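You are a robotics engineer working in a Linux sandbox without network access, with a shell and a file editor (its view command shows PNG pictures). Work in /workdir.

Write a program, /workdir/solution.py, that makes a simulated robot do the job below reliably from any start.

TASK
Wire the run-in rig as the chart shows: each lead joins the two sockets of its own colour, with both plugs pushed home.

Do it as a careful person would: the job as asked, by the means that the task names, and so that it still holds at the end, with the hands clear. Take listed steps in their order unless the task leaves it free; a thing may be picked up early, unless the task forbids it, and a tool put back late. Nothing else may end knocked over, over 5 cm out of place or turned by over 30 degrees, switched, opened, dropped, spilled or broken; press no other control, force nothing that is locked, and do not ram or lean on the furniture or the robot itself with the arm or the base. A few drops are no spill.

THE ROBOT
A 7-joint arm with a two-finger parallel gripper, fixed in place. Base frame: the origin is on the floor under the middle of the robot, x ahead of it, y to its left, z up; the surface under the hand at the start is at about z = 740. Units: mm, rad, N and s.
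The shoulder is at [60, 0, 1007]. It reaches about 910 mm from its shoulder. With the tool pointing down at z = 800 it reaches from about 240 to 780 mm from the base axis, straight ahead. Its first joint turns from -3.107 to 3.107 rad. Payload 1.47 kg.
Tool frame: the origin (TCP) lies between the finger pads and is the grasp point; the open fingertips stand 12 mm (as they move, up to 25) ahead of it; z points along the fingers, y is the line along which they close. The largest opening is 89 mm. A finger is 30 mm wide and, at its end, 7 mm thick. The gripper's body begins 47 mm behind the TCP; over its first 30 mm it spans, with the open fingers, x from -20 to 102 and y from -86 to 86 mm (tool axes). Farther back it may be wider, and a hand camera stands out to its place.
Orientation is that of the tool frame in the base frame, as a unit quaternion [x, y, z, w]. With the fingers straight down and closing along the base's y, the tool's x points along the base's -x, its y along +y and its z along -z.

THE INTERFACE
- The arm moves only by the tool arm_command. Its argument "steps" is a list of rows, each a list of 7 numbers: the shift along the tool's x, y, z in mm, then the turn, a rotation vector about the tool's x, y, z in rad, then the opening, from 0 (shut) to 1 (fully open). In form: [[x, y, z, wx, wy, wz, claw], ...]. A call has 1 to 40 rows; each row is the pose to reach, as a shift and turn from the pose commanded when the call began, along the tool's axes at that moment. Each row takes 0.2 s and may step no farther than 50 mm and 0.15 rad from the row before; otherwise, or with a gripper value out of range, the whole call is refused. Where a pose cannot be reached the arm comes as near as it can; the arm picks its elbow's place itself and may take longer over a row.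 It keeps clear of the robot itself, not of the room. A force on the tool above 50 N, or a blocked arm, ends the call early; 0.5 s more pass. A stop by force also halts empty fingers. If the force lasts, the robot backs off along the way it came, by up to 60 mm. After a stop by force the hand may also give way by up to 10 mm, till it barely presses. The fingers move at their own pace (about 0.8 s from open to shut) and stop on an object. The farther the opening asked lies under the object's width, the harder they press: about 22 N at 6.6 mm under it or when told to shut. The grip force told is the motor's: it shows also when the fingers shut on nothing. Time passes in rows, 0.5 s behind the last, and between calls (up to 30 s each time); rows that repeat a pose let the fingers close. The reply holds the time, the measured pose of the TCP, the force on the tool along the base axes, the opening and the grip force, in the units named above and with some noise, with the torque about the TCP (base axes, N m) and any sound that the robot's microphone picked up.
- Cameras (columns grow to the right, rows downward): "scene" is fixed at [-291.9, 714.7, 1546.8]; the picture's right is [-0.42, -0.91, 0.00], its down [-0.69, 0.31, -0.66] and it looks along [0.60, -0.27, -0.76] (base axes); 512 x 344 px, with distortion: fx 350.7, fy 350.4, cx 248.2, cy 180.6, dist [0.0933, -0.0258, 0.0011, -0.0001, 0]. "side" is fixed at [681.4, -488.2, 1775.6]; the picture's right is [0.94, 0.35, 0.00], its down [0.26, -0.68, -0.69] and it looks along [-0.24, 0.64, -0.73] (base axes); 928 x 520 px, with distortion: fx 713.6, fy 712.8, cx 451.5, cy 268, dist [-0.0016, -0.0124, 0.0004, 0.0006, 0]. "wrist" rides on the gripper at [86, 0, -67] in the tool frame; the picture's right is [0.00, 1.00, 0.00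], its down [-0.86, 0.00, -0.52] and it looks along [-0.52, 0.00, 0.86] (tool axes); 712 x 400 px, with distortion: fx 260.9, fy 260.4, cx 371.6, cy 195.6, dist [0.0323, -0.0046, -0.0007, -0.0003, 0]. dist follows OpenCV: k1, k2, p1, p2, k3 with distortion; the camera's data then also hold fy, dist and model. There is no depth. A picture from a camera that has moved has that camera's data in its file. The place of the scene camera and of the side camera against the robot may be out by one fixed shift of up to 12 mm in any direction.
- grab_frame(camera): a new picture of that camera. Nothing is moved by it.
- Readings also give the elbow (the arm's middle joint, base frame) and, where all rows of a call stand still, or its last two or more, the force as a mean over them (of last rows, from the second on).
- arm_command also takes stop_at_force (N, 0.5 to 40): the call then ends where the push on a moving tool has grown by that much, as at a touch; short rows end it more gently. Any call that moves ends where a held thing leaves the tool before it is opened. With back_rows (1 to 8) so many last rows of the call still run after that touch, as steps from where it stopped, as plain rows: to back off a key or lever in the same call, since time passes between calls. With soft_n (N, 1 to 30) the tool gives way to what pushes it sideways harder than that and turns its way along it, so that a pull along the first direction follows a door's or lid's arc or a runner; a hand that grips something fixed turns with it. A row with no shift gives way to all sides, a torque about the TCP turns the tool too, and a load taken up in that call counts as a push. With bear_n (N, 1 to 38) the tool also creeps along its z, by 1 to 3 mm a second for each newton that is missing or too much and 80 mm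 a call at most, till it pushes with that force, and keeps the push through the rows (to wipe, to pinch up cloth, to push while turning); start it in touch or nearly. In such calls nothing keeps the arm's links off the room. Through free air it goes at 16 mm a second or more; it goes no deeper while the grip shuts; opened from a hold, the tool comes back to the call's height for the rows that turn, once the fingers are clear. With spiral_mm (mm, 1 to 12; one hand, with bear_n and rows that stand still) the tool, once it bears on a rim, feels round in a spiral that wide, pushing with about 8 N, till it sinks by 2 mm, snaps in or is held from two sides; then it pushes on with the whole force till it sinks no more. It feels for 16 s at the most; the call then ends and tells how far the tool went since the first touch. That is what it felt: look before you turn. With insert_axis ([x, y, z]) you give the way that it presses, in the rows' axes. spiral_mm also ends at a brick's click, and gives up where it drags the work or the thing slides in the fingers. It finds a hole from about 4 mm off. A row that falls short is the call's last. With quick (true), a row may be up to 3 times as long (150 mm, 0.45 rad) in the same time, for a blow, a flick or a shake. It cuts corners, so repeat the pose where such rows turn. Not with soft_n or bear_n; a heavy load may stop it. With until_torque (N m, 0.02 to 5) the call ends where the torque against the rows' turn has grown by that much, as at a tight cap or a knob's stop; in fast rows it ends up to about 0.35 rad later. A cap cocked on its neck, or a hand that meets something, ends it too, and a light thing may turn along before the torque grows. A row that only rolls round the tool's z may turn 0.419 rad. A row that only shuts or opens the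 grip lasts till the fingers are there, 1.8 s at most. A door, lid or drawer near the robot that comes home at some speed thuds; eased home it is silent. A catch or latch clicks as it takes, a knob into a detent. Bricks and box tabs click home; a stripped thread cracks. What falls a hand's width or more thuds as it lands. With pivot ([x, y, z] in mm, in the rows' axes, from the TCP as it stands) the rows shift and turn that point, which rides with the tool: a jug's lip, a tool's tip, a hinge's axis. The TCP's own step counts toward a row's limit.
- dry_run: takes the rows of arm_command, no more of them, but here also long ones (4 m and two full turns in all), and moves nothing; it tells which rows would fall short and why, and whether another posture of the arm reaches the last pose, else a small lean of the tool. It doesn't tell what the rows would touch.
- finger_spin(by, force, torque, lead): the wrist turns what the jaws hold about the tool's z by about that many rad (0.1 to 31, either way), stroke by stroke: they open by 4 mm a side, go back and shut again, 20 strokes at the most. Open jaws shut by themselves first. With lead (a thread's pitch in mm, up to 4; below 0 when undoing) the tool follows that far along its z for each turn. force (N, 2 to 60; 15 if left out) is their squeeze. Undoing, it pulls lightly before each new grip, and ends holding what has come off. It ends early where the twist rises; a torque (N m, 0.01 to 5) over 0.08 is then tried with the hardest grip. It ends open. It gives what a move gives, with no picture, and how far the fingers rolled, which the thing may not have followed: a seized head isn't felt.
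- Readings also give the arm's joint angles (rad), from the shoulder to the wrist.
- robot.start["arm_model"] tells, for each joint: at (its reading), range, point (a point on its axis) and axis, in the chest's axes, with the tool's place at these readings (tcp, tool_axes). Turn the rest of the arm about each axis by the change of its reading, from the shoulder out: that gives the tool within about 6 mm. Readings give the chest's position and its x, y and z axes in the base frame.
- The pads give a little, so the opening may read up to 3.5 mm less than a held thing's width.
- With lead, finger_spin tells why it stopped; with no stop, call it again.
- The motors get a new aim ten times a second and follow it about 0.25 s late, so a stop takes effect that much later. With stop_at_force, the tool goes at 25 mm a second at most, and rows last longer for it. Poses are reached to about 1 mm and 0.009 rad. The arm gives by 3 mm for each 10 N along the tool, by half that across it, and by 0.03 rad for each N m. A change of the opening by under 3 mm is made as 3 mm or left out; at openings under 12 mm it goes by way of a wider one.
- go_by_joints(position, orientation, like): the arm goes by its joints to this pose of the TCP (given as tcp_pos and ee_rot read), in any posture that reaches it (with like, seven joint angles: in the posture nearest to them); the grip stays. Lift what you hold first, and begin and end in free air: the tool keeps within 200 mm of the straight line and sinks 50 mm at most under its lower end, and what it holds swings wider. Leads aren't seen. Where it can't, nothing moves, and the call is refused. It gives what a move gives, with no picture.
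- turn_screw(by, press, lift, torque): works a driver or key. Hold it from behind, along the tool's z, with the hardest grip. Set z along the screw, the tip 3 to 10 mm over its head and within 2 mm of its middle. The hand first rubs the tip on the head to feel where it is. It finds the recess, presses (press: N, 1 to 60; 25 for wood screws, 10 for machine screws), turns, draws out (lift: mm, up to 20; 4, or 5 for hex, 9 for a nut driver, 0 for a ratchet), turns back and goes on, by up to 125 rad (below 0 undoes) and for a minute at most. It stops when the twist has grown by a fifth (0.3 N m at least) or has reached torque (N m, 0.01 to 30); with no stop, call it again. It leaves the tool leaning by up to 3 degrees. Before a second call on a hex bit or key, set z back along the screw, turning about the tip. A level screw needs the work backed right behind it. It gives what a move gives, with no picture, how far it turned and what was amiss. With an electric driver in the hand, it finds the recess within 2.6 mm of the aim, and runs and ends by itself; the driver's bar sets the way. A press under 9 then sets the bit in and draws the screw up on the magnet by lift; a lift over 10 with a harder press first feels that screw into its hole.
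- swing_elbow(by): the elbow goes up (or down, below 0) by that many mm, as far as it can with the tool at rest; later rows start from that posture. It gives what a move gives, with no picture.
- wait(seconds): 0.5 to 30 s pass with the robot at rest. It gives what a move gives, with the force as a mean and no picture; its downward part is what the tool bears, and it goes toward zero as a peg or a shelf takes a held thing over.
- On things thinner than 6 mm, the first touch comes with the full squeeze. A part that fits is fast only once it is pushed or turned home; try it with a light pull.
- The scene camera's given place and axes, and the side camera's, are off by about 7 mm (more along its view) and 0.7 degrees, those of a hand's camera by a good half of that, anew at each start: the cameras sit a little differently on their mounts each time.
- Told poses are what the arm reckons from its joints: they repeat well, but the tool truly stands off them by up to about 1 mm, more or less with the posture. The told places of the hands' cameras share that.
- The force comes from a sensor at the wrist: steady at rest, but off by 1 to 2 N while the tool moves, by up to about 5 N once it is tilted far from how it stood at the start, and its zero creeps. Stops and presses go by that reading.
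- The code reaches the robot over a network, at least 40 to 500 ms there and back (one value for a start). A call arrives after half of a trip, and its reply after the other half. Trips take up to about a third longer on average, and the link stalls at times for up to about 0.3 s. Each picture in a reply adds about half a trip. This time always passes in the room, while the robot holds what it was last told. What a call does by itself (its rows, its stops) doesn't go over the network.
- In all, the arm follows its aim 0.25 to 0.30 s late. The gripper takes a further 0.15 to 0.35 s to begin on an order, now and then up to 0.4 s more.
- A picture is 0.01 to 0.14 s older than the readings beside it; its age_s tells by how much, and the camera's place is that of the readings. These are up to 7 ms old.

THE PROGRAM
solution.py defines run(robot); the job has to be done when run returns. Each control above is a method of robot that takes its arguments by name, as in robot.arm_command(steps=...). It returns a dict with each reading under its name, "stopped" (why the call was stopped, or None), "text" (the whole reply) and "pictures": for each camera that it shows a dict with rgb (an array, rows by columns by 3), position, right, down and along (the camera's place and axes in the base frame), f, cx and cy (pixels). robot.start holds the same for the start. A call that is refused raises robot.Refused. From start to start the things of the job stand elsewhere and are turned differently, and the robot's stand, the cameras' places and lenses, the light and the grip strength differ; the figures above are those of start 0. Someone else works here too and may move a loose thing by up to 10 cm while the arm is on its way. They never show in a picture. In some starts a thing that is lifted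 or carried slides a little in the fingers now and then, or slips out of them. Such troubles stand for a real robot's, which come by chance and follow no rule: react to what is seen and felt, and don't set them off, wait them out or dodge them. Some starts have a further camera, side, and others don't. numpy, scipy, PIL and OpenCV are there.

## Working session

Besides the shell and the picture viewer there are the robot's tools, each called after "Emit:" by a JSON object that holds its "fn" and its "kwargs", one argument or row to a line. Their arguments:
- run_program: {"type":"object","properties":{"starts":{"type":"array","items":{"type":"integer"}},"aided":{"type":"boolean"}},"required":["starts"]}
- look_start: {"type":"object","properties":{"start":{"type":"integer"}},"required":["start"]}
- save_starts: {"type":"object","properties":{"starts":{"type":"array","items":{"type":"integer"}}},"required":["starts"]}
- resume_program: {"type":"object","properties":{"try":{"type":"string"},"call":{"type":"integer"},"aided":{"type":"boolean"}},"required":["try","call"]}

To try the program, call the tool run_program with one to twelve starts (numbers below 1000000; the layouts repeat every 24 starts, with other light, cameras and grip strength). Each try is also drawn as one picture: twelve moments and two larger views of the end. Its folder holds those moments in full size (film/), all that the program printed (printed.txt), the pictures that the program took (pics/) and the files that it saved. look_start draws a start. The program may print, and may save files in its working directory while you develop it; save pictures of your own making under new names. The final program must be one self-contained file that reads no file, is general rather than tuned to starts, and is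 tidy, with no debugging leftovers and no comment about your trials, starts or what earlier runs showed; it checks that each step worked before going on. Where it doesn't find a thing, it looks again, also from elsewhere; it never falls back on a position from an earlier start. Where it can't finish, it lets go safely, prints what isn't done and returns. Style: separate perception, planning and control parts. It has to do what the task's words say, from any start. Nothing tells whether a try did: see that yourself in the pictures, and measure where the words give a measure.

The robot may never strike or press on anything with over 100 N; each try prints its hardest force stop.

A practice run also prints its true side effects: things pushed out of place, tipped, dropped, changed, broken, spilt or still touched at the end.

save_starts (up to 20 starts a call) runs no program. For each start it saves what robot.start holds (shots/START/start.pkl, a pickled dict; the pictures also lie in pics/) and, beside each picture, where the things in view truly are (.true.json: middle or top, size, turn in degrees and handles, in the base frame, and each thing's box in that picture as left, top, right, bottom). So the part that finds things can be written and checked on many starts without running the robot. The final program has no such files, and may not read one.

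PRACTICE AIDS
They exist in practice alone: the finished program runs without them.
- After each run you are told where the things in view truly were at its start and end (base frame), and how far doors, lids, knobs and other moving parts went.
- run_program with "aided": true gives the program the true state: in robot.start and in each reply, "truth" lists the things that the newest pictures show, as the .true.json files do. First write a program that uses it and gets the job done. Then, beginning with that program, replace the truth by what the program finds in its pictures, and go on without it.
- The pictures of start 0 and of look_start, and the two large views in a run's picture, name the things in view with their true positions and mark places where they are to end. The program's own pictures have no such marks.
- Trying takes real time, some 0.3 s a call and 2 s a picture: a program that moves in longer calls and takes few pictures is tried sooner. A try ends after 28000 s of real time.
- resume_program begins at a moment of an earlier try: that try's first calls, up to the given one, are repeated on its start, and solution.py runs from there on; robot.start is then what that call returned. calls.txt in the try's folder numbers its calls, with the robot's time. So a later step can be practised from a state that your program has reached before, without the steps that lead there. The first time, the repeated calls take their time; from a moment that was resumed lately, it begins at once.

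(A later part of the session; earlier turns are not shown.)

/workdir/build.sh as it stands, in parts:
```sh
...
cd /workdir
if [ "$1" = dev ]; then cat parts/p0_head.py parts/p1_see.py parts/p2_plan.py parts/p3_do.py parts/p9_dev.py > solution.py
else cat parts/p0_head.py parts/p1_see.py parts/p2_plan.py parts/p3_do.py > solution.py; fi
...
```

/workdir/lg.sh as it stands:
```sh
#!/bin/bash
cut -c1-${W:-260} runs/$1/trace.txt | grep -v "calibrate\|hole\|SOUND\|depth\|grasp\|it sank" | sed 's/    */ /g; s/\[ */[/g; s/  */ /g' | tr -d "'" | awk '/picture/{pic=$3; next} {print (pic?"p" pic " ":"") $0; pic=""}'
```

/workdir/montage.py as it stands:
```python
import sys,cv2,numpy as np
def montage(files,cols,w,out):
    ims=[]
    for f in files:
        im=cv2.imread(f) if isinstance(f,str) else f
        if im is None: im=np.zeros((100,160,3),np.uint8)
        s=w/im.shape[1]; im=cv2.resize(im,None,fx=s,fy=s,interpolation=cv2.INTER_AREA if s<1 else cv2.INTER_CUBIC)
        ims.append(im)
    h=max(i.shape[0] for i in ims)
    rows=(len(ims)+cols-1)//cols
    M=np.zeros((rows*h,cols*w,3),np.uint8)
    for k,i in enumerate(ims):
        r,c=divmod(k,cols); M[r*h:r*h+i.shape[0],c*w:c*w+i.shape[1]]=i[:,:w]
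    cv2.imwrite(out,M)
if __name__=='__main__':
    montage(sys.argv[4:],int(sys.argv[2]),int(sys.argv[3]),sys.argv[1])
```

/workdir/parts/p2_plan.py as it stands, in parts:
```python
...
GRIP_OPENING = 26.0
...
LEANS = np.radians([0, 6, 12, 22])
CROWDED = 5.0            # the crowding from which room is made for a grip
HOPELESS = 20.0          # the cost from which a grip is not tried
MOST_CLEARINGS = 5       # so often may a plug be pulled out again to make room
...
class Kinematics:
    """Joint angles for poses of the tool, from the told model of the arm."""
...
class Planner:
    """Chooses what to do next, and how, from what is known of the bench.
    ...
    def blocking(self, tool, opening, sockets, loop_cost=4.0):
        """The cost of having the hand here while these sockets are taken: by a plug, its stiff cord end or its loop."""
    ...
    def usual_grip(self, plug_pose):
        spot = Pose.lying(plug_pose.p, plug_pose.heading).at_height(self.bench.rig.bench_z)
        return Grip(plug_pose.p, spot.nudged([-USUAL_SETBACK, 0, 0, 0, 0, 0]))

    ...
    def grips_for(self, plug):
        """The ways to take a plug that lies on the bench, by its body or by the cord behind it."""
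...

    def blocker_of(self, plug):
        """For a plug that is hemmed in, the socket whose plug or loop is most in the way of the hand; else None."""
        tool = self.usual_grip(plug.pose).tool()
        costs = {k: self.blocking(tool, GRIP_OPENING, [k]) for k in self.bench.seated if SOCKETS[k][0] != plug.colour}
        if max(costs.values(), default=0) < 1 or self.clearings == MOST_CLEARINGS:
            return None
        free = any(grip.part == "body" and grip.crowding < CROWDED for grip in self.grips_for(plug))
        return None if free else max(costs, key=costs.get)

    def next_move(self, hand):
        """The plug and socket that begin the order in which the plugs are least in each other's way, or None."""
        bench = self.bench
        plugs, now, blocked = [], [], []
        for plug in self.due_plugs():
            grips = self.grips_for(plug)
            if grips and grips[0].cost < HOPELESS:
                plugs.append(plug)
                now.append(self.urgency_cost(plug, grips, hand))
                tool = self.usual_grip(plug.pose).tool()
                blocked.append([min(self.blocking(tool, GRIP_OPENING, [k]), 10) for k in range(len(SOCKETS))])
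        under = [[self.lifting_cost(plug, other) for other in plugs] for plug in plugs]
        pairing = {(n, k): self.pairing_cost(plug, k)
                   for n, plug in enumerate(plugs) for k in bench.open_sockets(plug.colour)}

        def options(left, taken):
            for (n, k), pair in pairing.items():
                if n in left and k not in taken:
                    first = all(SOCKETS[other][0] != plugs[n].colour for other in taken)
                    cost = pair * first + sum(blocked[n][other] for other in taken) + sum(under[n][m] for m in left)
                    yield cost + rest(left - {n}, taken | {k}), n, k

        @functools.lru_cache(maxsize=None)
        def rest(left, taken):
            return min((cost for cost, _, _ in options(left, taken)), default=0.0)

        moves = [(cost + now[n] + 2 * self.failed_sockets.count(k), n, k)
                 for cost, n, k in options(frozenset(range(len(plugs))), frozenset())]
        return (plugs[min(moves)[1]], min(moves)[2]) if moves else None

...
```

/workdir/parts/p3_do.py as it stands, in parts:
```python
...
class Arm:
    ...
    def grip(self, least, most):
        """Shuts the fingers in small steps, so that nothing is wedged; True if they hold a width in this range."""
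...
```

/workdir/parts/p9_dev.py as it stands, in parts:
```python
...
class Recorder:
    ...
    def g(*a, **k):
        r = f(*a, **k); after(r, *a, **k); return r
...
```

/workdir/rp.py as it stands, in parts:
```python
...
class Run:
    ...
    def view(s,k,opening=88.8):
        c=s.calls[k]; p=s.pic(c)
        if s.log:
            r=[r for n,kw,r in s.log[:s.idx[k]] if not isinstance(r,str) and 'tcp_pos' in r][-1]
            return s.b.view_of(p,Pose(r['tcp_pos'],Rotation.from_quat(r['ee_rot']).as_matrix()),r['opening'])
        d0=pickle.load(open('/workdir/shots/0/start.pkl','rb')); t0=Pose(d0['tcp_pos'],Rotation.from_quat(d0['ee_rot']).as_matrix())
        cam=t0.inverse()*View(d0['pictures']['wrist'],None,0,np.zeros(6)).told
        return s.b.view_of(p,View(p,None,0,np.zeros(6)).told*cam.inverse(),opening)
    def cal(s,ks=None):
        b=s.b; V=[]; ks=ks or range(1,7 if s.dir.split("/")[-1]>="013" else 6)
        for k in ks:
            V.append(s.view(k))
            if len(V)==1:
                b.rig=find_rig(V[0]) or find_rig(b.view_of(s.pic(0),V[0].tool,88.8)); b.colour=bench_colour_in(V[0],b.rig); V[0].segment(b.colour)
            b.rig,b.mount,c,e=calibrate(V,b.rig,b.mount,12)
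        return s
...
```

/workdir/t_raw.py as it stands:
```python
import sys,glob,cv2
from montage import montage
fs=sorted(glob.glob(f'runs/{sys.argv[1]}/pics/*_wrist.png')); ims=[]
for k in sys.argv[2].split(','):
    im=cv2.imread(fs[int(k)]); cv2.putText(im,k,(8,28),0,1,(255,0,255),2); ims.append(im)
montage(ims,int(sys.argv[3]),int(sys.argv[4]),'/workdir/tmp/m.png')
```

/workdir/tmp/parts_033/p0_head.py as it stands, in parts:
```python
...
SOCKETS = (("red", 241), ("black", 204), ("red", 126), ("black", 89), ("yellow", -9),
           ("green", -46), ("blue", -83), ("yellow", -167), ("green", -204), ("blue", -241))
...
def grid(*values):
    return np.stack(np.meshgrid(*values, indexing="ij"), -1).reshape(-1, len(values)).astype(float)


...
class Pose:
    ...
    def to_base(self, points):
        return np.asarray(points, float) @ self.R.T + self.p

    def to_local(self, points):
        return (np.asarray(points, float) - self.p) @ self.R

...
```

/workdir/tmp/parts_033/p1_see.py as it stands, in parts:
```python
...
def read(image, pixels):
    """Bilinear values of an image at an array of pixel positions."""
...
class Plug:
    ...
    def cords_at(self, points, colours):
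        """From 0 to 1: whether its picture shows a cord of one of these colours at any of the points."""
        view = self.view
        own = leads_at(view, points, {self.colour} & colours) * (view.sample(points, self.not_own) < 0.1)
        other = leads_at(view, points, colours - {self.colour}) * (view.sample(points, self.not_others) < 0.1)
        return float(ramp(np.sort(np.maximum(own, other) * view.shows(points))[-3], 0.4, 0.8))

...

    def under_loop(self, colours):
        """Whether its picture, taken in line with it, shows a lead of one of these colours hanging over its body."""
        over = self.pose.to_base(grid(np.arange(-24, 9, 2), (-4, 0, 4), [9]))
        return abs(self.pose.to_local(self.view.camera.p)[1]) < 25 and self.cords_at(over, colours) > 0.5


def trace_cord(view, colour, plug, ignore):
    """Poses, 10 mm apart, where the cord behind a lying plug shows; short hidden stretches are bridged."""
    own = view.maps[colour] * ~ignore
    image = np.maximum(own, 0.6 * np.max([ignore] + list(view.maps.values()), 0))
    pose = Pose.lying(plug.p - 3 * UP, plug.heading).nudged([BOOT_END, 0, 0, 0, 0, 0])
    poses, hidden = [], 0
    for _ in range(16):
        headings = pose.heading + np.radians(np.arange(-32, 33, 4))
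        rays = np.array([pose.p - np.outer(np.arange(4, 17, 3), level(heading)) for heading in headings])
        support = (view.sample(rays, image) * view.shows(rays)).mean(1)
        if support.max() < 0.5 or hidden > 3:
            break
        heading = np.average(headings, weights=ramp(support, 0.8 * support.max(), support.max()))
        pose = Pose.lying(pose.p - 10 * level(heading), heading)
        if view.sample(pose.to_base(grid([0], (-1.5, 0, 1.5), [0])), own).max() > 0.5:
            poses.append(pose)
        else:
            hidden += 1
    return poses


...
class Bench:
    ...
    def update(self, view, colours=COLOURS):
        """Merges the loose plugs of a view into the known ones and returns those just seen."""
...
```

```bash
cat /tmp/bash_jobs.1000/d6b2a9daf903/stdout; tail -5 /tmp/bash_jobs.1000/d6b2a9daf903/stderr
```

```text
2
4 021_start105 23 yellow black [ -31. -159.] 1.9 12.8 snap
4 021_start105 30 blue black [  -6. -279.] 2.5 12.8 snap
4 025_start193 41 green black [-99. -86.] 5.2 12.8 snap stop
4 025_start777001 41 green black [-102.  -88.] 5.8 12.8 stop stop stop
4 026_start201 23 yellow black [ -31. -159.] 0.3 12.7 snap
4 026_start201 30 blue black [  -6. -280.] 2.5 12.7 snap
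4 026_start241 41 green black [-99. -86.] 5.2 12.9 snap stop
4 026_start57 33 blue black [  -6. -279.] 1.7 12.9 snap
4 026_start78 27 blue black [ -55. -309.] 2.0 12.8 snap
4 026_start78 33 blue black [ -97. -222.] 2.0 12.8 stop snap
4 027_start224 44 yellow green [-97. -82.] 5.8 15.2 missed a yel
4 027_start268 36 blue black [-122. -298.] 1.3 13.2 12.8 snap
4 028_start273 25 yellow black [ -31. -160.] 0.2 12.7 snap 13.2
4 033_start294 29 blue black [ -54. -298.] 0.6 12.7 snap
4 033_start297 26 yellow black [ -31. -160.] 0.3 12.9 snap
4 033_start297 33 blue black [  -7. -280.] 0.0 13.1 snap
6 020_start98 40 blue black [   8. -410.] 0.0 12.9 snap
6 021_start105 37 blue black [  19. -386.] 1.7 12.8 snap
6 021_start131 31 green black [-33. -79.] 0.4 12.8 snap
6 025_start145 39 green black [-110.  -92.] 5.5 14.4 stop a plug slipp
6 026_start201 42 blue black [  19. -387.] 0.1 12.7 snap
6 026_start217 42 green black [-99. -86.] 5.2 12.7 stop stop stop stop 12.7 stop snap
6 026_start57 26 yellow black [ -31. -159.] 0.4 12.9 snap
6 026_start57 36 blue black [  19. -386.] 0.0 12.9 snap
6 026_start78 37 green black [-176.   33.] 2.2 12.8 snap
6 026_start78 40 green black [-102.  -52.] 5.9 12.8 snap
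6 027_start267 35 blue black [-111. -228.] 0.6 12.8 snap
6 027_start268 45 blue black [-100. -260.] 0.3 12.8 snap
6 028_start273 33 blue black [  -7. -279.] 1.8 12.7 snap
6 028_start273 36 blue black [  19. -386.] 0.8 12.7 snap
6 028_start276 29 black red [-107.  223.] 4.0 14.0 stop stop
6 028_start277 28 blue black [ -61. -262.] 0.0 12.9 stop snap
6 033_start294 26 blue black [ -60. -424.] 0.0 12.7 snap
6 033_start294 37 green black [-98. -62.] 5.4 ROOM 12.7 pop
6 033_start296 36 yellow green [-105.  -47.] 4.0 14.0 stop stop stop stop
6 033_start313 38 blue black [ -17. -295.] 1.8 12.9 snap
8 020_start101 23 green black [-50. -49.] 0.0 12.8 snap
8 020_start98 27 blue black [  10. -309.] 0.0 12.9 snap
8 021_start102 26 blue black [ -55. -309.] 0.0 12.8 snap
8 021_start102 32 blue black [ -99. -223.] 0.0 12.8 snap
8 021_start102 35 green black [-100.  -54.] 4.2 13.2 stop snap
8 021_start105 20 green black [-137.  -61.] 1.0 12.8 snap
8 021_start105 51 yellow black [-109.  -42.] 4.0 12.8 snap
8 021_start121 41 green blue [-102.  -87.] 5.8 12.7 stop stop stop stop stop 13.3 stop snap
8 021_start122 32 blue black [   9. -409.] 1.5 12.8 snap
8 021_start99 13 blue green [-112. -228.] 2.7 12.9 snap
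8 025_start145 41 green black [-117.  -85.] 5.7 12.8 snap
8 026_start201 20 green black [-138.  -61.] 1.0 12.7 snap
8 026_start57 23 green black [-138.  -61.] 1.0 12.9 snap
8 026_start78 21 yellow black [-107. -134.] 1.8 12.8 snap
8 026_start78 24 yellow black [-76. -21.] 2.5 12.8 snap
8 027_start224 36 yellow green [-104.  -47.] 4.1 14.1 stop stop stop
8 027_start268 24 green black [-150.  -99.] 1.5 12.8 snap
8 028_start270 32 blue black [ -97. -221.] 0.0 13.1 snap
8 028_start270 39 green black [-107.  -58.] 4.7 12.8 snap
8 028_start274 36 green black [-117.  -35.] 2.5 12.8 snap
8 028_start275 39 red black [-33. 297.] 2.3 12.9 stop snap
8 028_start276 38 yellow green [-106.  -44.] 4.0 12.8 snap
8 033_start297 22 green black [-139.  -61.] 1.0 12.9 snap
8 033_start300 41 black red [-116.  211.] 4.1 stop missed a bla
8 033_start313 42 blue black [ -98. -312.] 0.0 12.9 snap
10 020_start106 21 green yellow [-120.  -38.] 2.5 12.8 snap
10 033_start300 43 black red [-116.  218.] 5.5 ROOM 13.3 pop
12 027_start268 31 yellow black [  -0. -120.] 0.6 12.8 snap
12 028_start276 47 black red [-123.  182.] 5.5 12.8 stop snap
14 026_start57 50 yellow green [-111.  -39.] 4.0 12.9 snap
16 025_start169 28 red black [-123.  192.] 0.0 12.8 snap
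16 028_start273 56 yellow green [-132.  -56.] 5.4 12.7 stop snap
18 020_start100 33 red black [-143.  207.] 2.5 12.8 stop snap
18 020_start97 29 red black [-121.  194.] 0.0 12.8 snap
18 027_start268 13 red black [-143.  207.] 2.5 12.8 snap
20 025_start777001 28 red black [-122.  192.] 0.0 12.8 snap
20 025_start777001 52 green yellow [-165. -129.] 3.8 12.8 snap
20 026_start217 29 red black [-122.  192.] 0.0 12.7 snap
20 026_start777001 30 red black [-122.  192.] 0.0 12.8 stop snap
20 027_start266 36 black yellow [-99.  -9.] 2.5 13.3 stop snap
20 033_start313 24 red black [-124.  190.] 0.0 12.9 snap
22 020_start104 44 green yellow [-91. -46.] 1.6 12.8 snap
22 026_start224 48 green yellow [-93. -45.] 1.6 12.8 snap
22 033_start313 34 red black [-160.  262.] 0.0 12.9 snap
24 020_start104 16 yellow green [-104.  -47.] 1.1 12.8 snap
24 020_start106 13 yellow green [-42. -46.] 0.0 12.8 snap
24 020_start97 16 green yellow [-88. -79.] 0.3 12.8 stop snap
24 026_start224 32 yellow green [-104.  -47.] 1.0 12.8 snap
24 027_start267 25 red black [-140.  162.] 2.5 12.8 snap
24 028_start274 18 yellow green [-41. -46.] 0.0 12.8 snap
99 020_start103 33 black  [-72.  14.] 3.7 12.9 snap
99 021_start122 42 green  [-101.  -70.] 3.6 12.8 snap
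99 027_start217 20 green  [-186.   21.] 4.5 13.2 snap
99 027_start265 20 green  [-189.   19.] 4.5 13.3 snap
99 028_start271 34 black  [-73.  14.] 5.0 12.7 snap
99 033_start296 46 yellow  [-125.   -3.] 6.0 ROOM 13.3 pop
99 033_start296 51 yellow  [-132.   -2.] 5.9 ROOM 15.2 missed a yel
99 033_start296 53 yellow  [-130.    1.] 4.8 13.3 stop stop stop
99 033_start296 55 yellow  [-86.   1.] 4.6 13.3 stop stop stop
99 033_start300 59 yellow  [-174.  -92.] 4.0 12.7 snap

real	10m12.823s
user	20m1.449s
sys	0m4.691s
```

```bash
cd /workdir; python3 - <<'EOF'
def sub(f,a,b):
    s=open(f).read(); assert s.count(a)==1,(s.count(a),a); open(f,'w').write(s.replace(a,b))
def between(f,a,b,new):
    s=open(f).read(); i=s.index(a); j=s.index(b,i); open(f,'w').write(s[:i]+new+s[j:])
S='parts/p1_see.py'; P='parts/p2_plan.py'
between(S,'    def under_loop(self, colours):','\n\ndef trace_cord','''    def under_loop(self, colours, sides=(-4, 0, 4), heights=(9,)):
        """Whether its picture, taken in line with it, shows a lead of one of these colours hanging over its body."""
        over = self.pose.to_base(grid(np.arange(-24, 9, 2), sides, heights))
        return abs(self.pose.to_local(self.view.camera.p)[1]) < 25 and self.cords_at(over, colours) > 0.5
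''')
sub(P,'CROWDED = 5.0 ','CROWDED = 7.0 ')
between(P,'    def blocker_of(self, plug):','    def next_move(self, hand):','''    def blocker_of(self, plug):
        """The socket to unplug for a loose plug: its lead would get between the fingers, or leaves no free grip."""
        if self.clearings == MOST_CLEARINGS:
            return None
        tool = self.usual_grip(plug.pose).tool()
        costs = {k: self.blocking(tool, GRIP_OPENING, [k]) for k in self.bench.seated if SOCKETS[k][0] != plug.colour}
        near = [k for k in costs if costs[k] > 1]
        blockers = [k for k in near if plug.under_loop({SOCKETS[k][0]}, np.arange(-9, 10, 2), (12, 20, 28))]
        if near and not any(grip.part == "body" and grip.crowding < CROWDED for grip in self.grips_for(plug)):
            blockers = blockers or near
        return max(blockers, key=costs.get, default=None)

''')
EOF
awk 'length>120{print FILENAME": "FNR}' parts/p[0-3]*.py; ./build.sh dev
cat > t_block.py <<'EOF'
from rp import *
cases=[('033_start294',37,'green',[0,1,2,3,4,5,6,7,9]),('033_start296',36,'yellow',[0,1,2,3,5,6,8,9]),('033_start297',36,'yellow',[0,1,2,3,5,7,8,9]),
('033_start300',41,'black',[0,2,3,5,6,7,8,9]),('026_start217',42,'green',[0,1,2,3,4,6,7,8,9]),('025_start145',39,'green',[0,1,2,3,4,6,7,8,9]),('028_start277',39,'green',[0,1,2,3,4,6,7,8,9]),
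('026_start78',40,'green',[0,1,2,3,4,5,6,7,9]),('028_start276',29,'black',[0,2,3]),('028_start273',56,'yellow',[0,1,2,3,5,6,7,8,9]),('026_start217',29,'red',[1,3])]
for name,pic,col,seated in cases:
    r=Run(name).cal(); b=r.b; b.seated=set(seated); v=r.view(pic); ps=b.update(v,[col])
    pl=Planner(Kinematics(r.log[0][2]),b); p=min(ps,key=lambda p:np.linalg.norm((p.pose.p-v.tool.p)[:2]))
    tool=pl.usual_grip(p.pose).tool()
    print(name,pic,col,b.rig.frame.to_local(p.pose.p),pl.blocker_of(p),{k:round(pl.blocking(tool,26,[k]),1) for k in seated if pl.blocking(tool,26,[k])>0},min([g.crowding for g in pl.grips_for(p) if g.part=='body'],default=None),flush=True)
EOF
python3 t_block.py
```

```text
1895 solution.py
033_start294 37 green [-97.99 -62.14   6.88] None {4: np.float64(2.5), 5: np.float64(4.0), 6: np.float64(4.6)} 5.444951007352209
033_start296 36 yellow [-104.56  -47.22    6.72] 5 {5: np.float64(4.0), 6: np.float64(0.4)} 4.000000000000002
033_start297 36 yellow [-63.98 -49.08   6.59] 5 {5: np.float64(8.8)} 23.913039641097427
033_start300 41 black [-115.68  211.48    6.99] 0 {0: np.float64(4.0), 2: np.float64(0.1)} 3.9245839450294846
026_start217 42 green [-98.86 -86.     6.67] 6 {4: np.float64(1.5), 6: np.float64(4.0), 7: np.float64(1.8)} 4.915764030580823
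025_start145 39 green [-109.79  -92.37    6.65] 6 {4: np.float64(3.7), 6: np.float64(4.0), 7: np.float64(3.8), 8: np.float64(0.2)} 6.713970389910584
028_start277 39 green [-25.47  21.68   6.57] 4 {4: np.float64(20.0)} 35.56132663775482
026_start78 40 green [-102.22  -52.      6.73] None {4: np.float64(4.0), 5: np.float64(4.0), 6: np.float64(1.8)} 5.739364186553555
028_start276 29 black [-107.2   223.2     7.33] None {0: np.float64(4.0)} 4.000000000000006
028_start273 56 yellow [-131.52  -55.7     7.  ] None {5: np.float64(4.0), 7: np.float64(3.8)} 5.423854978910878
026_start217 29 red [-121.73  191.98    6.8 ] None {1: np.float64(4.0)} 1.5
```

Emit:
{"fn": "run_program", "kwargs": {
  "starts": [337,318,319,320,321,324,325,344],
  "aided": true
}}

```text
start 337: the program ran to its end; ended at 717 s after 306 calls; force stops 0; side effects: none; picture: runs/034_start337/film.png
truly, at the start (base frame, mm): red lead middle [175.0, 447.0, 744.0]; red plug middle [116.0, 553.0, 746.0], turned 1.0 degrees; red plug middle [236.0, 531.0, 746.0], turned 2.0 degrees; black lead middle [206.0, 475.0, 743.0]; black plug middle [211.0, 588.0, 746.0], turned -34.0 degrees; black plug middle [306.0, 522.0, 746.0], turned -33.0 degrees; yellow lead middle [307.0, 411.0, 743.0]; yellow plug middle [368.0, 513.0, 746.0], turned -70.0 degrees; yellow plug middle [407.0, 403.0, 746.0], turned -70.0 degrees; green lead middle [308.0, 260.0, 742.0]; green plug middle [323.0, 371.0, 747.0], turned -39.0 degrees; green plug middle [413.0, 299.0, 746.0], turned -39.0 degrees; blue lead middle [579.0, 188.0, 743.0]; blue plug middle [658.0, 267.0, 746.0], turned -76.0 degrees; blue plug middle [686.0, 154.0, 746.0], turned -76.0 degrees
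truly, at the end (base frame, mm): red lead middle [255.0, 542.0, 772.0]; red plug middle [281.0, 649.0, 786.0], turned -45.0 degrees; red plug middle [362.0, 568.0, 786.0], turned -45.0 degrees; black lead middle [281.0, 516.0, 770.0]; black plug middle [307.0, 623.0, 786.0], turned -45.0 degrees; black plug middle [389.0, 542.0, 786.0], turned -45.0 degrees; yellow lead middle [461.0, 346.0, 773.0]; yellow plug middle [458.0, 472.0, 786.0], turned -45.0 degrees; yellow plug middle [570.0, 361.0, 786.0], turned -45.0 degrees; green lead middle [477.0, 327.0, 771.0]; green plug middle [484.0, 446.0, 786.0], turned -45.0 degrees; green plug middle [596.0, 335.0, 786.0], turned -45.0 degrees; blue lead middle [502.0, 300.0, 774.0]; blue plug middle [510.0, 420.0, 786.0], turned -45.0 degrees; blue plug middle [622.0, 308.0, 786.0], turned -45.0 degrees
All ten plugs are home.

start 318: the program ran to its end; ended at 672 s after 304 calls; force stops 0; side effects: none; picture: runs/034_start318/film.png
truly, at the start (base frame, mm): red lead middle [194.0, 585.0, 743.0]; red plug middle [155.0, 690.0, 746.0], turned -11.0 degrees; red plug middle [269.0, 668.0, 746.0], turned -11.0 degrees; black lead middle [301.0, 428.0, 743.0]; black plug middle [292.0, 540.0, 746.0], turned -27.0 degrees; black plug middle [396.0, 487.0, 746.0], turned -27.0 degrees; yellow lead middle [440.0, 243.0, 743.0]; yellow plug middle [488.0, 344.0, 746.0], turned -57.0 degrees; yellow plug middle [551.0, 246.0, 746.0], turned -57.0 degrees; green lead middle [345.0, 205.0, 740.0]; green plug middle [385.0, 309.0, 746.0], turned -52.0 degrees; green plug middle [457.0, 218.0, 747.0], turned -52.0 degrees; blue lead middle [680.0, 53.0, 743.0]; blue plug middle [711.0, 160.0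, 746.0], turned -47.0 degrees; blue plug middle [790.0, 75.0, 746.0], turned -47.0 degrees
truly, at the end (base frame, mm): red lead middle [326.0, 472.0, 771.0]; red plug middle [352.0, 579.0, 786.0], turned -45.0 degrees; red plug middle [433.0, 497.0, 786.0], turned -45.0 degrees; black lead middle [353.0, 445.0, 769.0]; black plug middle [378.0, 552.0, 786.0], turned -45.0 degrees; black plug middle [459.0, 471.0, 786.0], turned -45.0 degrees; yellow lead middle [521.0, 282.0, 770.0]; yellow plug middle [529.0, 402.0, 786.0], turned -45.0 degrees; yellow plug middle [640.0, 290.0, 786.0], turned -45.0 degrees; green lead middle [546.0, 256.0, 775.0]; green plug middle [555.0, 376.0, 786.0], turned -45.0 degrees; green plug middle [667.0, 264.0, 786.0], turned -45.0 degrees; blue lead middle [573.0, 230.0, 773.0]; blue plug middle [581.0, 349.0, 786.0], turned -45.0 degrees; blue plug middle [693.0, 238.0, 786.0], turned -45.0 degrees
Trying again: a red plug is not where it was seen
All ten plugs are home.

start 319: the program ran to its end; ended at 696 s after 314 calls; force stops 0; side effects: none; picture: runs/034_start319/film.png
truly, at the start (base frame, mm): red lead middle [192.0, 342.0, 743.0]; red plug middle [145.0, 443.0, 746.0], turned -6.0 degrees; red plug middle [260.0, 431.0, 746.0], turned -6.0 degrees; black lead middle [412.0, 192.0, 743.0]; black plug middle [371.0, 294.0, 746.0], turned -10.0 degrees; black plug middle [485.0, 280.0, 746.0], turned -12.0 degrees; yellow lead middle [439.0, 221.0, 744.0]; yellow plug middle [457.0, 332.0, 746.0], turned -40.0 degrees; yellow plug middle [545.0, 256.0, 746.0], turned -39.0 degrees; green lead middle [548.0, 102.0, 743.0]; green plug middle [577.0, 210.0, 746.0], turned -46.0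 degrees; green plug middle [657.0, 126.0, 746.0], turned -46.0 degrees; blue lead middle [714.0, -29.0, 743.0]; blue plug middle [700.0, 82.0, 746.0], turned -24.0 degrees; blue plug middle [806.0, 34.0, 746.0], turned -24.0 degrees
truly, at the end (base frame, mm): red lead middle [390.0, 425.0, 827.0]; red plug middle [387.0, 472.0, 786.0], turned -45.0 degrees; red plug middle [468.0, 391.0, 786.0], turned -45.0 degrees; black lead middle [387.0, 339.0, 771.0]; black plug middle [413.0, 446.0, 786.0], turned -45.0 degrees; black plug middle [495.0, 365.0, 786.0], turned -45.0 degrees; yellow lead middle [558.0, 174.0, 771.0]; yellow plug middle [564.0, 296.0, 786.0], turned -45.0 degrees; yellow plug middle [676.0, 184.0, 786.0], turned -45.0 degrees; green lead middle [583.0, 151.0, 770.0]; green plug middle [590.0, 270.0, 786.0], turned -45.0 degrees; green plug middle [702.0, 158.0, 786.0], turned -45.0 degrees; blue lead middle [608.0, 124.0, 774.0]; blue plug middle [617.0, 243.0, 786.0], turned -45.0 degrees; blue plug middle [728.0, 132.0, 786.0], turned -45.0 degrees
Trying again: a black plug is not where it was seen
All ten plugs are home.

start 320: the program ran to its end; ended at 920 s after 374 calls; force stops 0; side effects: none; picture: runs/034_start320/film.png
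truly, at the start (base frame, mm): red lead middle [89.0, 590.0, 743.0]; red plug middle [126.0, 695.0, 746.0], turned -50.0 degrees; red plug middle [200.0, 606.0, 746.0], turned -50.0 degrees; black lead middle [211.0, 431.0, 743.0]; black plug middle [254.0, 535.0, 746.0], turned -53.0 degrees; black plug middle [323.0, 442.0, 746.0], turned -53.0 degrees; yellow lead middle [355.0, 291.0, 743.0]; yellow plug middle [354.0, 402.0, 746.0], turned -28.0 degrees; yellow plug middle [456.0, 346.0, 746.0], turned -33.0 degrees; green lead middle [383.0, 275.0, 744.0]; green plug middle [400.0, 385.0, 746.0], turned -39.0 degrees; green plug middle [489.0, 311.0, 746.0], turned -41.0 degrees; blue lead middle [564.0, 173.0, 743.0]; blue plug middle [552.0, 284.0, 746.0], turned -25.0 degrees; blue plug middle [657.0, 235.0, 746.0], turned -25.0 degrees
truly, at the end (base frame, mm): red lead middle [290.0, 507.0, 772.0]; red plug middle [316.0, 614.0, 786.0], turned -45.0 degrees; red plug middle [398.0, 533.0, 786.0], turned -45.0 degrees; black lead middle [317.0, 481.0, 771.0]; black plug middle [343.0, 588.0, 786.0], turned -45.0 degrees; black plug middle [424.0, 506.0, 786.0], turned -45.0 degrees; yellow lead middle [486.0, 318.0, 770.0]; yellow plug middle [493.0, 437.0, 786.0], turned -45.0 degrees; yellow plug middle [605.0, 325.0, 786.0], turned -45.0 degrees; green lead middle [516.0, 288.0, 772.0]; green plug middle [520.0, 411.0, 786.0], turned -45.0 degrees; green plug middle [631.0, 299.0, 786.0], turned -45.0 degrees; blue lead middle [539.0, 266.0, 768.0]; blue plug middle [546.0, 385.0, 786.0], turned -45.0 degrees; blue plug middle [657.0, 273.0, 786.0], turned -45.0 degrees
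All ten plugs are home.

start 321: the program ran to its end; ended at 834 s after 357 calls; force stops 0; side effects: none; picture: runs/034_start321/film.png
truly, at the start (base frame, mm): red lead middle [104.0, 576.0, 743.0]; red plug middle [65.0, 681.0, 746.0], turned -10.0 degrees; red plug middle [179.0, 660.0, 746.0], turned -10.0 degrees; black lead middle [231.0, 391.0, 743.0]; black plug middle [247.0, 502.0, 746.0], turned -40.0 degrees; black plug middle [337.0, 428.0, 746.0], turned -40.0 degrees; yellow lead middle [411.0, 266.0, 743.0]; yellow plug middle [414.0, 373.0, 746.0], turned -28.0 degrees; yellow plug middle [516.0, 318.0, 746.0], turned -28.0 degrees; green lead middle [342.0, 202.0, 743.0]; green plug middle [368.0, 311.0, 746.0], turned -45.0 degrees; green plug middle [450.0, 229.0, 746.0], turned -45.0 degrees; blue lead middle [622.0, 139.0, 743.0]; blue plug middle [619.0, 250.0, 746.0], turned -29.0 degrees; blue plug middle [720.0, 194.0, 746.0], turned -29.0 degrees
truly, at the end (base frame, mm): red lead middle [219.0, 507.0, 773.0]; red plug middle [246.0, 614.0, 786.0], turned -45.0 degrees; red plug middle [327.0, 533.0, 786.0], turned -45.0 degrees; black lead middle [246.0, 480.0, 771.0]; black plug middle [272.0, 588.0, 786.0], turned -45.0 degrees; black plug middle [353.0, 506.0, 786.0], turned -45.0 degrees; yellow lead middle [410.0, 322.0, 772.0]; yellow plug middle [423.0, 437.0, 786.0], turned -45.0 degrees; yellow plug middle [534.0, 325.0, 786.0], turned -45.0 degrees; green lead middle [441.0, 301.0, 778.0]; green plug middle [449.0, 411.0, 786.0], turned 26.0 degrees; green plug middle [561.0, 299.0, 786.0], turned -45.0 degrees; blue lead middle [471.0, 271.0, 773.0]; blue plug middle [587.0, 273.0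, 786.0], turned -45.0 degrees; blue plug middle [475.0, 385.0, 786.0], turned -45.0 degrees
All ten plugs are home.

start 324: the program ran to its end; ended at 1394 s after 579 calls; force stops 0; side effects: none; picture: runs/034_start324/film.png
truly, at the start (base frame, mm): red lead middle [174.0, 376.0, 743.0]; red plug middle [179.0, 487.0, 746.0], turned -34.0 degrees; red plug middle [276.0, 423.0, 746.0], turned -34.0 degrees; black lead middle [237.0, 329.0, 744.0]; black plug middle [217.0, 439.0, 746.0], turned -21.0 degrees; black plug middle [326.0, 397.0, 746.0], turned -21.0 degrees; yellow lead middle [358.0, 323.0, 743.0]; yellow plug middle [434.0, 403.0, 746.0], turned -74.0 degrees; yellow plug middle [467.0, 291.0, 746.0], turned -75.0 degrees; green lead middle [391.0, 215.0, 744.0]; green plug middle [424.0, 322.0, 747.0], turned -47.0 degrees; green plug middle [501.0, 237.0, 746.0], turned -48.0 degrees; blue lead middle [714.0, 14.0, 743.0]; blue plug middle [687.0, 123.0, 746.0], turned -17.0 degrees; blue plug middle [798.0, 89.0, 746.0], turned -17.0 degrees
truly, at the end (base frame, mm): red lead middle [291.0, 436.0, 771.0]; red plug middle [317.0, 543.0, 786.0], turned -45.0 degrees; red plug middle [398.0, 462.0, 786.0], turned -45.0 degrees; black lead middle [318.0, 408.0, 773.0]; black plug middle [343.0, 517.0, 786.0], turned -45.0 degrees; black plug middle [424.0, 436.0, 786.0], turned -45.0 degrees; yellow lead middle [487.0, 246.0, 777.0]; yellow plug middle [605.0, 255.0, 786.0], turned -45.0 degrees; yellow plug middle [494.0, 366.0, 786.0], turned 135.0 degrees; green lead middle [523.0, 255.0, 762.0]; green plug middle [520.0, 340.0, 786.0], turned -45.0 degrees; green plug middle [631.0, 229.0, 786.0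], turned -45.0 degrees; blue lead middle [538.0, 194.0, 773.0]; blue plug middle [546.0, 314.0, 786.0], turned -45.0 degrees; blue plug middle [657.0, 202.0, 786.0], turned -45.0 degrees
Trying again: a green plug is not where it was seen
Trying again: a green plug is not where it was seen
Trying again: a green plug is not where it was seen
Trying again: a green plug is not where it was seen
Trying again: a green plug is not where it was seen
Trying again: a green plug is not where it was seen
Trying again: a green plug is not where it was seen
Trying again: a green plug is not where it was seen
Trying again: a green plug is not where it was seen
All ten plugs are home.

start 325: the program ran to its end; ended at 947 s after 402 calls; force stops 0; side effects: none; picture: runs/034_start325/film.png
truly, at the start (base frame, mm): red lead middle [91.0, 448.0, 743.0]; red plug middle [98.0, 560.0, 746.0], turned -35.0 degrees; red plug middle [193.0, 494.0, 746.0], turned -35.0 degrees; black lead middle [196.0, 315.0, 742.0]; black plug middle [188.0, 427.0, 746.0], turned -27.0 degrees; black plug middle [291.0, 373.0, 747.0], turned -27.0 degrees; yellow lead middle [244.0, 443.0, 744.0]; yellow plug middle [259.0, 557.0, 746.0], turned -42.0 degrees; yellow plug middle [345.0, 480.0, 746.0], turned -42.0 degrees; green lead middle [313.0, 365.0, 743.0]; green plug middle [386.0, 450.0, 746.0], turned -72.0 degrees; green plug middle [422.0, 340.0, 746.0], turned -72.0 degrees; blue lead middle [543.0, 115.0, 743.0]; blue plug middle [568.0, 224.0, 746.0], turned -44.0 degrees; blue plug middle [651.0, 143.0, 746.0], turned -44.0 degrees
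truly, at the end (base frame, mm): red lead middle [216.0, 519.0, 771.0]; red plug middle [246.0, 614.0, 786.0], turned -45.0 degrees; red plug middle [327.0, 532.0, 786.0], turned -45.0 degrees; black lead middle [249.0, 482.0, 765.0]; black plug middle [272.0, 588.0, 786.0], turned -45.0 degrees; black plug middle [353.0, 506.0, 786.0], turned -45.0 degrees; yellow lead middle [421.0, 315.0, 768.0]; yellow plug middle [423.0, 437.0, 786.0], turned -45.0 degrees; yellow plug middle [534.0, 325.0, 786.0], turned -45.0 degrees; green lead middle [440.0, 293.0, 771.0]; green plug middle [449.0, 411.0, 786.0], turned -45.0 degrees; green plug middle [561.0, 299.0, 786.0], turned -45.0 degrees; blue lead middle [467.0, 265.0, 773.0]; blue plug middle [475.0, 385.0, 786.0], turned -45.0 degrees; blue plug middle [587.0, 273.0, 786.0], turned -45.0 degrees
All ten plugs are home.

start 344: the program ran to its end; ended at 963 s after 374 calls; force stops 0; side effects: none; picture: runs/034_start344/film.png
truly, at the start (base frame, mm): red lead middle [89.0, 590.0, 743.0]; red plug middle [126.0, 695.0, 746.0], turned -50.0 degrees; red plug middle [200.0, 606.0, 746.0], turned -50.0 degrees; black lead middle [211.0, 431.0, 743.0]; black plug middle [254.0, 535.0, 746.0], turned -53.0 degrees; black plug middle [323.0, 442.0, 746.0], turned -53.0 degrees; yellow lead middle [355.0, 291.0, 743.0]; yellow plug middle [354.0, 402.0, 746.0], turned -28.0 degrees; yellow plug middle [456.0, 346.0, 746.0], turned -33.0 degrees; green lead middle [383.0, 275.0, 744.0]; green plug middle [400.0, 385.0, 746.0], turned -39.0 degrees; green plug middle [489.0, 311.0, 746.0], turned -41.0 degrees; blue lead middle [564.0, 173.0, 743.0]; blue plug middle [552.0, 284.0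, 746.0], turned -25.0 degrees; blue plug middle [657.0, 235.0, 746.0], turned -25.0 degrees
truly, at the end (base frame, mm): red lead middle [290.0, 507.0, 772.0]; red plug middle [316.0, 614.0, 786.0], turned -45.0 degrees; red plug middle [398.0, 533.0, 786.0], turned -45.0 degrees; black lead middle [317.0, 481.0, 771.0]; black plug middle [343.0, 588.0, 786.0], turned -45.0 degrees; black plug middle [424.0, 506.0, 786.0], turned -45.0 degrees; yellow lead middle [486.0, 318.0, 771.0]; yellow plug middle [493.0, 437.0, 786.0], turned -45.0 degrees; yellow plug middle [605.0, 326.0, 786.0], turned -45.0 degrees; green lead middle [516.0, 288.0, 773.0]; green plug middle [520.0, 411.0, 786.0], turned -45.0 degrees; green plug middle [631.0, 299.0, 786.0], turned -45.0 degrees; blue lead middle [538.0, 266.0, 769.0]; blue plug middle [546.0, 385.0, 786.0], turned -45.0 degrees; blue plug middle [657.0, 273.0, 786.0], turned -45.0 degrees
All ten plugs are home.
```

```bash
cd /workdir; for s in 337 318 319 320 321 324 325 344; do echo == $s; W=130 ./lg.sh 034_start$s | grep "IN THE\|UNPL\|SETB\|TUG\|STOP\|pick (cord" | grep -v "held thing" | uniq | head -50; done; python3 t_raw.py 034_start319 $(( $(ls runs/034_start319/pics/*_wrist.png | wc -l) - 1 )) 1 712
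```

```text
== 337
 497.6 STOP call 208 force [0.6, 0.2, -0.6] 13.2
== 318
 222.5 SETBACK a red plug is not where it was seen
 472.6 STOP call 210 force [0.1, 0.4, 0.7] 13.1
== 319
 486.3 SETBACK a black plug is not where it was seen
== 320
 535.1 STOP call 215 force [-0.1, 0.1, 1.7] 13.2
 618.3 IN THE WAY yellow [-104.3 -46.9 7. ] h12 5
 660.7 STOP call 260 force [-0.5, -0.3, 1.7] 12.7
 667.0 UNPLUGGED 5 True
== 321
 625.3 pick (cord, set 50, 26.0, 0.8, lean 0, STAGE, , 13.7 19.7 19.7, [0. 2.8])
 634.5 IN THE WAY yellow [-63.3 -48. 6.7] h11 5
 676.6 STOP call 284 force [0.4, 0.0, 0.5] 12.8
 682.6 UNPLUGGED 5 True
== 324
 575.6 pick (cord, set 106, 26.0, 0.8, lean 0, STAGE, , 0.0 7.2 7.2, [-0. -1.8])
 688.9 IN THE WAY yellow [-88.1 -53.9 6.8] h27 5
 742.1 UNPLUGGED 5 True
 810.6 SETBACK a green plug is not where it was seen
 827.8 SETBACK a green plug is not where it was seen
 860.1 SETBACK a green plug is not where it was seen
 890.5 SETBACK a green plug is not where it was seen
 924.9 SETBACK a green plug is not where it was seen
 999.8 TUG green {red: 1893, black: 857, yellow: 1934, green: 2001, blue: 1753} [([-138.2 -228.6 0.9] h-128, False,
 999.8 pick (cord, set 10, 30.0, 0.8, lean 0, STAGE, , 0.8 1.4 1.4, [-0. -1.5])
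1050.7 SETBACK a green plug is not where it was seen
1127.8 STOP call 459 force [0.2, 0.5, 1.0] 13.1
1150.9 SETBACK a green plug is not where it was seen
1168.1 SETBACK a green plug is not where it was seen
1191.2 SETBACK a green plug is not where it was seen
1257.3 TUG green {red: 1782, black: 826, yellow: 1926, green: 2287, blue: 2019} [([-191.6 -134.1 11.1] h45, False, n
1257.3 pick (cord, set 4, 30.0, 0.8, lean 0, STAGE, , 0.0 0.3 0.8, [-0. 1.9])
1300.8 STOP call 537 force [-0.4, 0.1, 0.1] 13.1
== 325
 581.4 IN THE WAY black [-166.4 202.9 6.6] h33 0
 634.5 UNPLUGGED 0 True
 740.4 pick (cord, set 69, 26.0, 0.8, lean 0, STAGE, , 6.5 12.9 13.2, [0.7 -3. ])
 750.3 IN THE WAY green [-38.9 6.4 6.2] h-153 4
 797.4 UNPLUGGED 4 True
== 344
 639.4 IN THE WAY yellow [-104.6 -47.6 6.7] h12 5
 690.8 UNPLUGGED 5 True
```

View /workdir/runs/034_start319/film.png

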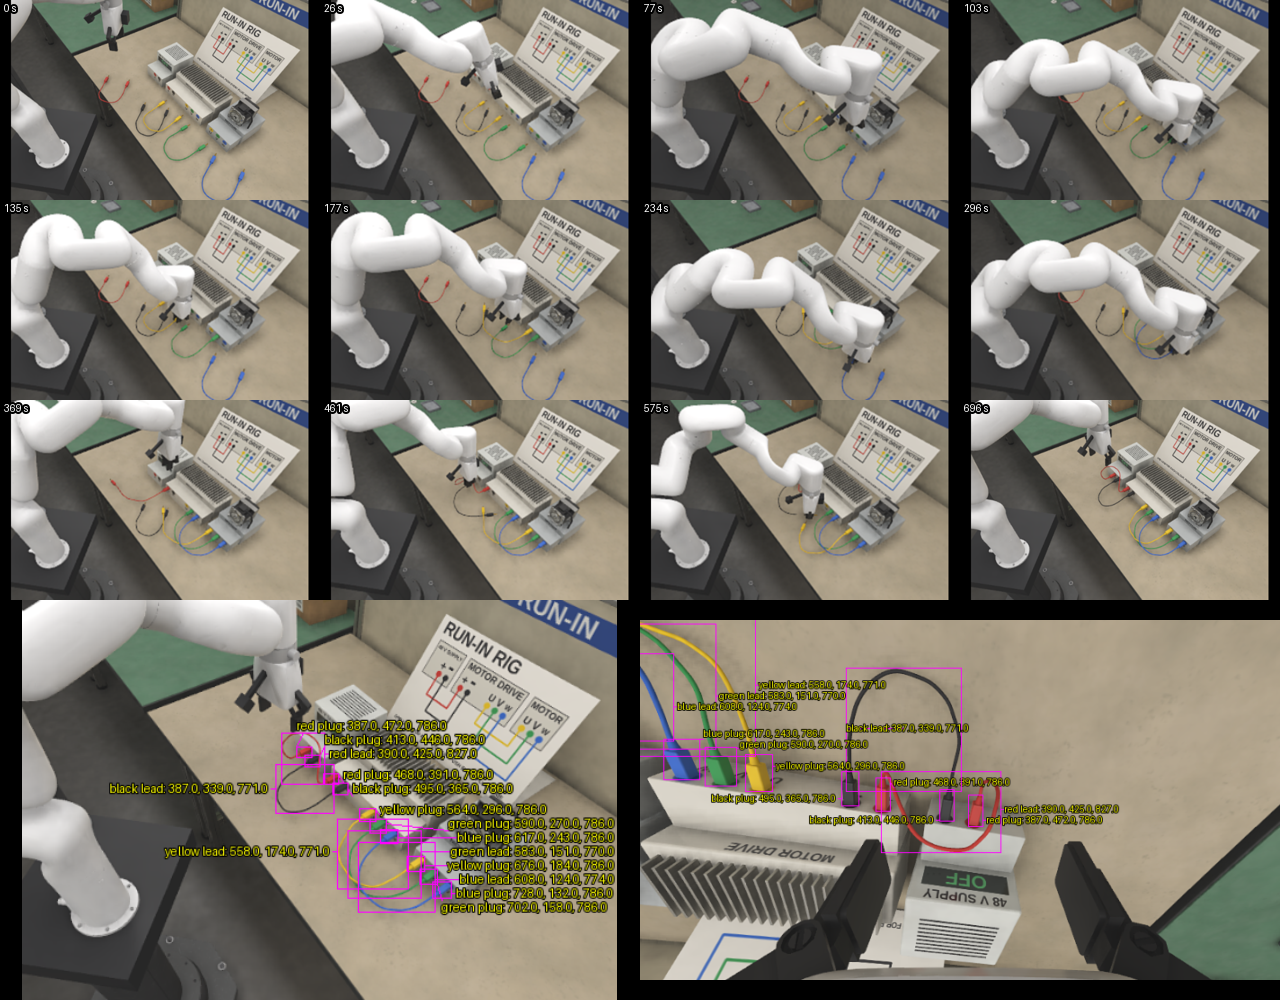

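```bash
cd /workdir; W=170 ./lg.sh 034_start324 | awk '{t=($1 ~ /^p/)?$2:$1} t>680 && t<1320' | grep -v "MOVE None\|search\|by joints\|loose ; kept" | head -90
```

```text
p45  688.9 loose *yel [-88.1 -53.9 6.8] h27 0.95 ; kept 0
 688.9 IN THE WAY yellow [-88.1 -53.9 6.8] h27 5
 688.9 IN THE WAY yellow [-88.1 -53.9 6.8] h27 5
 712.3 shut 13.1 True force 27.6
 718.0 set down [-200. -260. 6.5] h-30
p46  742.1 loose *gre [-199.7 -262.3 6.5] h-51 0.99 ; kept 1
 742.1 UNPLUGGED 5 True
p47  752.4 loose *yel [-93.2 -54.2 6.6] h38 0.98 ; kept 1
 752.4 MOVE (yellow, [-93.2 -54.2 6.6] h38, 0.98, 4) [gre>yel, yel>gre]
 752.4 pick (body, set 8, 21.0, 1.5, lean 0, direct, , 4.7 5.1 5.1, [-0. 2.3])
p48  759.7 loose *yel [-92.4 -53.3 6.8] h38 0.98 ; kept 1
 759.7 pick (body, set 8, 21.0, 1.5, lean 0, direct, , 4.4 4.8 4.8, [-0. 2.3])
 778.3 shut 12.9 True force 28.0
p49  787.0 pin [0.5 -0. 1. ] pitch 1.2
 799.9 gap 4 -0.1
 799.9 MOVE (green, [-199.7 -262.3 6.5] h-51, 0.99, 5) []
 799.9 pick (body, set 8, 26.0, 1.5, lean 0, direct, , 0.0 0.0 0.3, [-0.7 3. ])
p51  810.6 loose *gre [-126.4 -224.8 8. ] h-147 0.86 ; kept 0
 810.6 SETBACK a green plug is not where it was seen
 810.6 MOVE (green, [-126.4 -224.8 8. ] h-147, 0.86, 5) []
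 810.6 pick (body, set 8, 26.0, 5.3, lean 0, direct, , 4.4 4.4 5.1, [-0. -1.1])
 827.8 SETBACK a green plug is not where it was seen
p53  839.6 loose *gre [-132. -230.3 6.4] h-151 0.49 ; kept 0
 839.6 MOVE (green, [-132. -230.3 6.4] h-151, 0.49, 5) []
 839.6 pick (end, set 5, 26.0, 1.5, lean 0, STAGE, , 1.0 6.0 6.0, [-0. -1.1])
p54  849.1 loose *gre [-141.8 -223.1 6.8] h-109 0.52 ; kept 0
 849.1 pick (body, set 8, 26.0, 5.3, lean 0, direct, , 4.0 4.0 4.7, [-0. -1.8])
 860.1 SETBACK a green plug is not where it was seen
p56  876.9 loose *gre [-130.3 -220.5 6.7] h-134 0.44 ; kept 0
 876.9 MOVE (green, [-130.3 -220.5 6.7] h-134, 0.44, 5) []
 876.9 pick (body, set 8, 26.0, 5.3, lean 0, direct, , 4.0 4.0 4.7, [-0. -1.3])
 890.5 SETBACK a green plug is not where it was seen
p58  902.5 loose *gre [-130.1 -235.3 6.4] h-176 0.33 ; kept 0
 902.5 MOVE (green, [-130.1 -235.3 6.4] h-176, 0.33, 5) []
 902.5 pick (end, set 5, 26.0, 5.3, lean 0, STAGE, , 2.2 7.2 7.7, [-0. -0.6])
p59  913.4 loose *gre [-142.7 -219.8 6.7] h-103 0.36 ; kept 0
 913.4 pick (body, set 8, 26.0, 5.3, lean 0, direct, , 4.0 4.0 4.7, [-0. -1.9])
 924.9 SETBACK a green plug is not where it was seen
 984.1 SHORT call 405
 999.8 TUG green {red: 1893, black: 857, yellow: 1934, green: 2001, blue: 1753} [([-138.2 -228.6 0.9] h-128, False, np.float64(1.4), np.float64(0.8)), ([-
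 999.8 pick (cord, set 10, 30.0, 0.8, lean 0, STAGE, , 0.8 1.4 1.4, [-0. -1.5])
1023.6 shut 16.8 True force 17.2
1023.6 set down None
p69 1041.4 loose *gre [-157.9 -210.8 6.7] h-152 0.92 ; kept 0
1041.4 MOVE (green, [-157.9 -210.8 6.7] h-152, 0.92, 5) []
1041.4 pick (body, set 8, 26.0, 5.3, lean 0, direct, , 2.4 2.4 2.6, [-0. -1.])
1050.7 SETBACK a green plug is not where it was seen
p71 1062.7 loose *gre [-153.6 -214.5 6.5] h-166 0.32 ; kept 0
1062.7 MOVE (green, [-153.6 -214.5 6.5] h-166, 0.32, 5) []
1062.7 pick (end, set 5, 26.0, 1.5, lean 0, STAGE, , 1.9 6.9 6.9, [-0. -0.8])
p72 1072.2 loose *gre [-162.2 -208.6 6.1] h-142 0.55 ; kept 0
1072.2 pick (body, set 8, 26.0, 5.3, lean 0, direct, , 3.5 3.5 4.2, [-0. -1.2])
p73 1082.2 loose *gre [-160.3 -210.7 6.8] h-148 0.37 ; kept 0
1082.2 pick (body, set 8, 26.0, 5.3, lean 0, direct, , 3.7 3.7 3.9, [-0. -1.1])
1095.6 shut 12.9 True force 28.3
p74 1109.5 NO PIN
1109.5 pin None None
1112.3 set down [-200. -140. 6.5] h0
1127.8 STOP call 459 force [0.2, 0.5, 1.0] 13.1
p75 1133.9 loose *gre [-182. -132.3 5.9] h54 0.65 ; kept 0
1133.9 MOVE (green, [-182. -132.3 5.9] h54, 0.65, 5) []
1133.9 pick (body, set 8, 26.0, 5.3, lean 0, direct, , 2.1 2.1 2.6, [-0. 1.8])
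1150.9 SETBACK a green plug is not where it was seen
p77 1161.1 loose *gre [-185.1 -132.3 6.6] h47 0.55 ; kept 0
1161.1 MOVE (green, [-185.1 -132.3 6.6] h47, 0.55, 5) []
1161.1 pick (body, set 8, 26.0, 5.3, lean 0, direct, , 1.4 1.4 1.4, [-0. 1.9])
1168.1 SETBACK a green plug is not where it was seen
p80 1184.5 loose *gre [-185.1 -134.8 7.4] h52 0.44 ; kept 0
1184.5 MOVE (green, [-185.1 -134.8 7.4] h52, 0.44, 5) []
1184.5 pick (body, set 8, 26.0, 5.3, lean 0, direct, , 1.0 1.0 1.0, [-0. 1.8])
1191.2 SETBACK a green plug is not where it was seen
1241.7 SHORT call 514
1257.3 TUG green {red: 1782, black: 826, yellow: 1926, green: 2287, blue: 2019} [([-191.6 -134.1 11.1] h45, False, np.float64(0.3), np.float64(0.0)), ([-19
1257.3 pick (cord, set 4, 30.0, 0.8, lean 0, STAGE, , 0.0 0.3 0.8, [-0. 1.9])
1287.0 shut 17.9 True force 18.8
1287.0 set down [-180. -240. 6.5] h65
1300.8 STOP call 537 force [-0.4, 0.1, 0.1] 13.1
p90 1306.6 loose *gre [-167.4 -194.3 6.6] h81 0.98 ; kept 0
1306.6 MOVE (green, [-167.4 -194.3 6.6] h81, 0.98, 5) []
1306.6 pick (body, set 8, 26.0, 1.5, lean 0, direct, , 0.7 0.7 0.7, [-0. 1.2])
p91 1315.4 loose *gre [-168.2 -194. 6.5] h81 0.96 ; kept 0
1315.4 pick (body, set 8, 26.0, 1.5, lean 0, direct, , 0.6 0.6 0.6, [-0. 1.2])
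```

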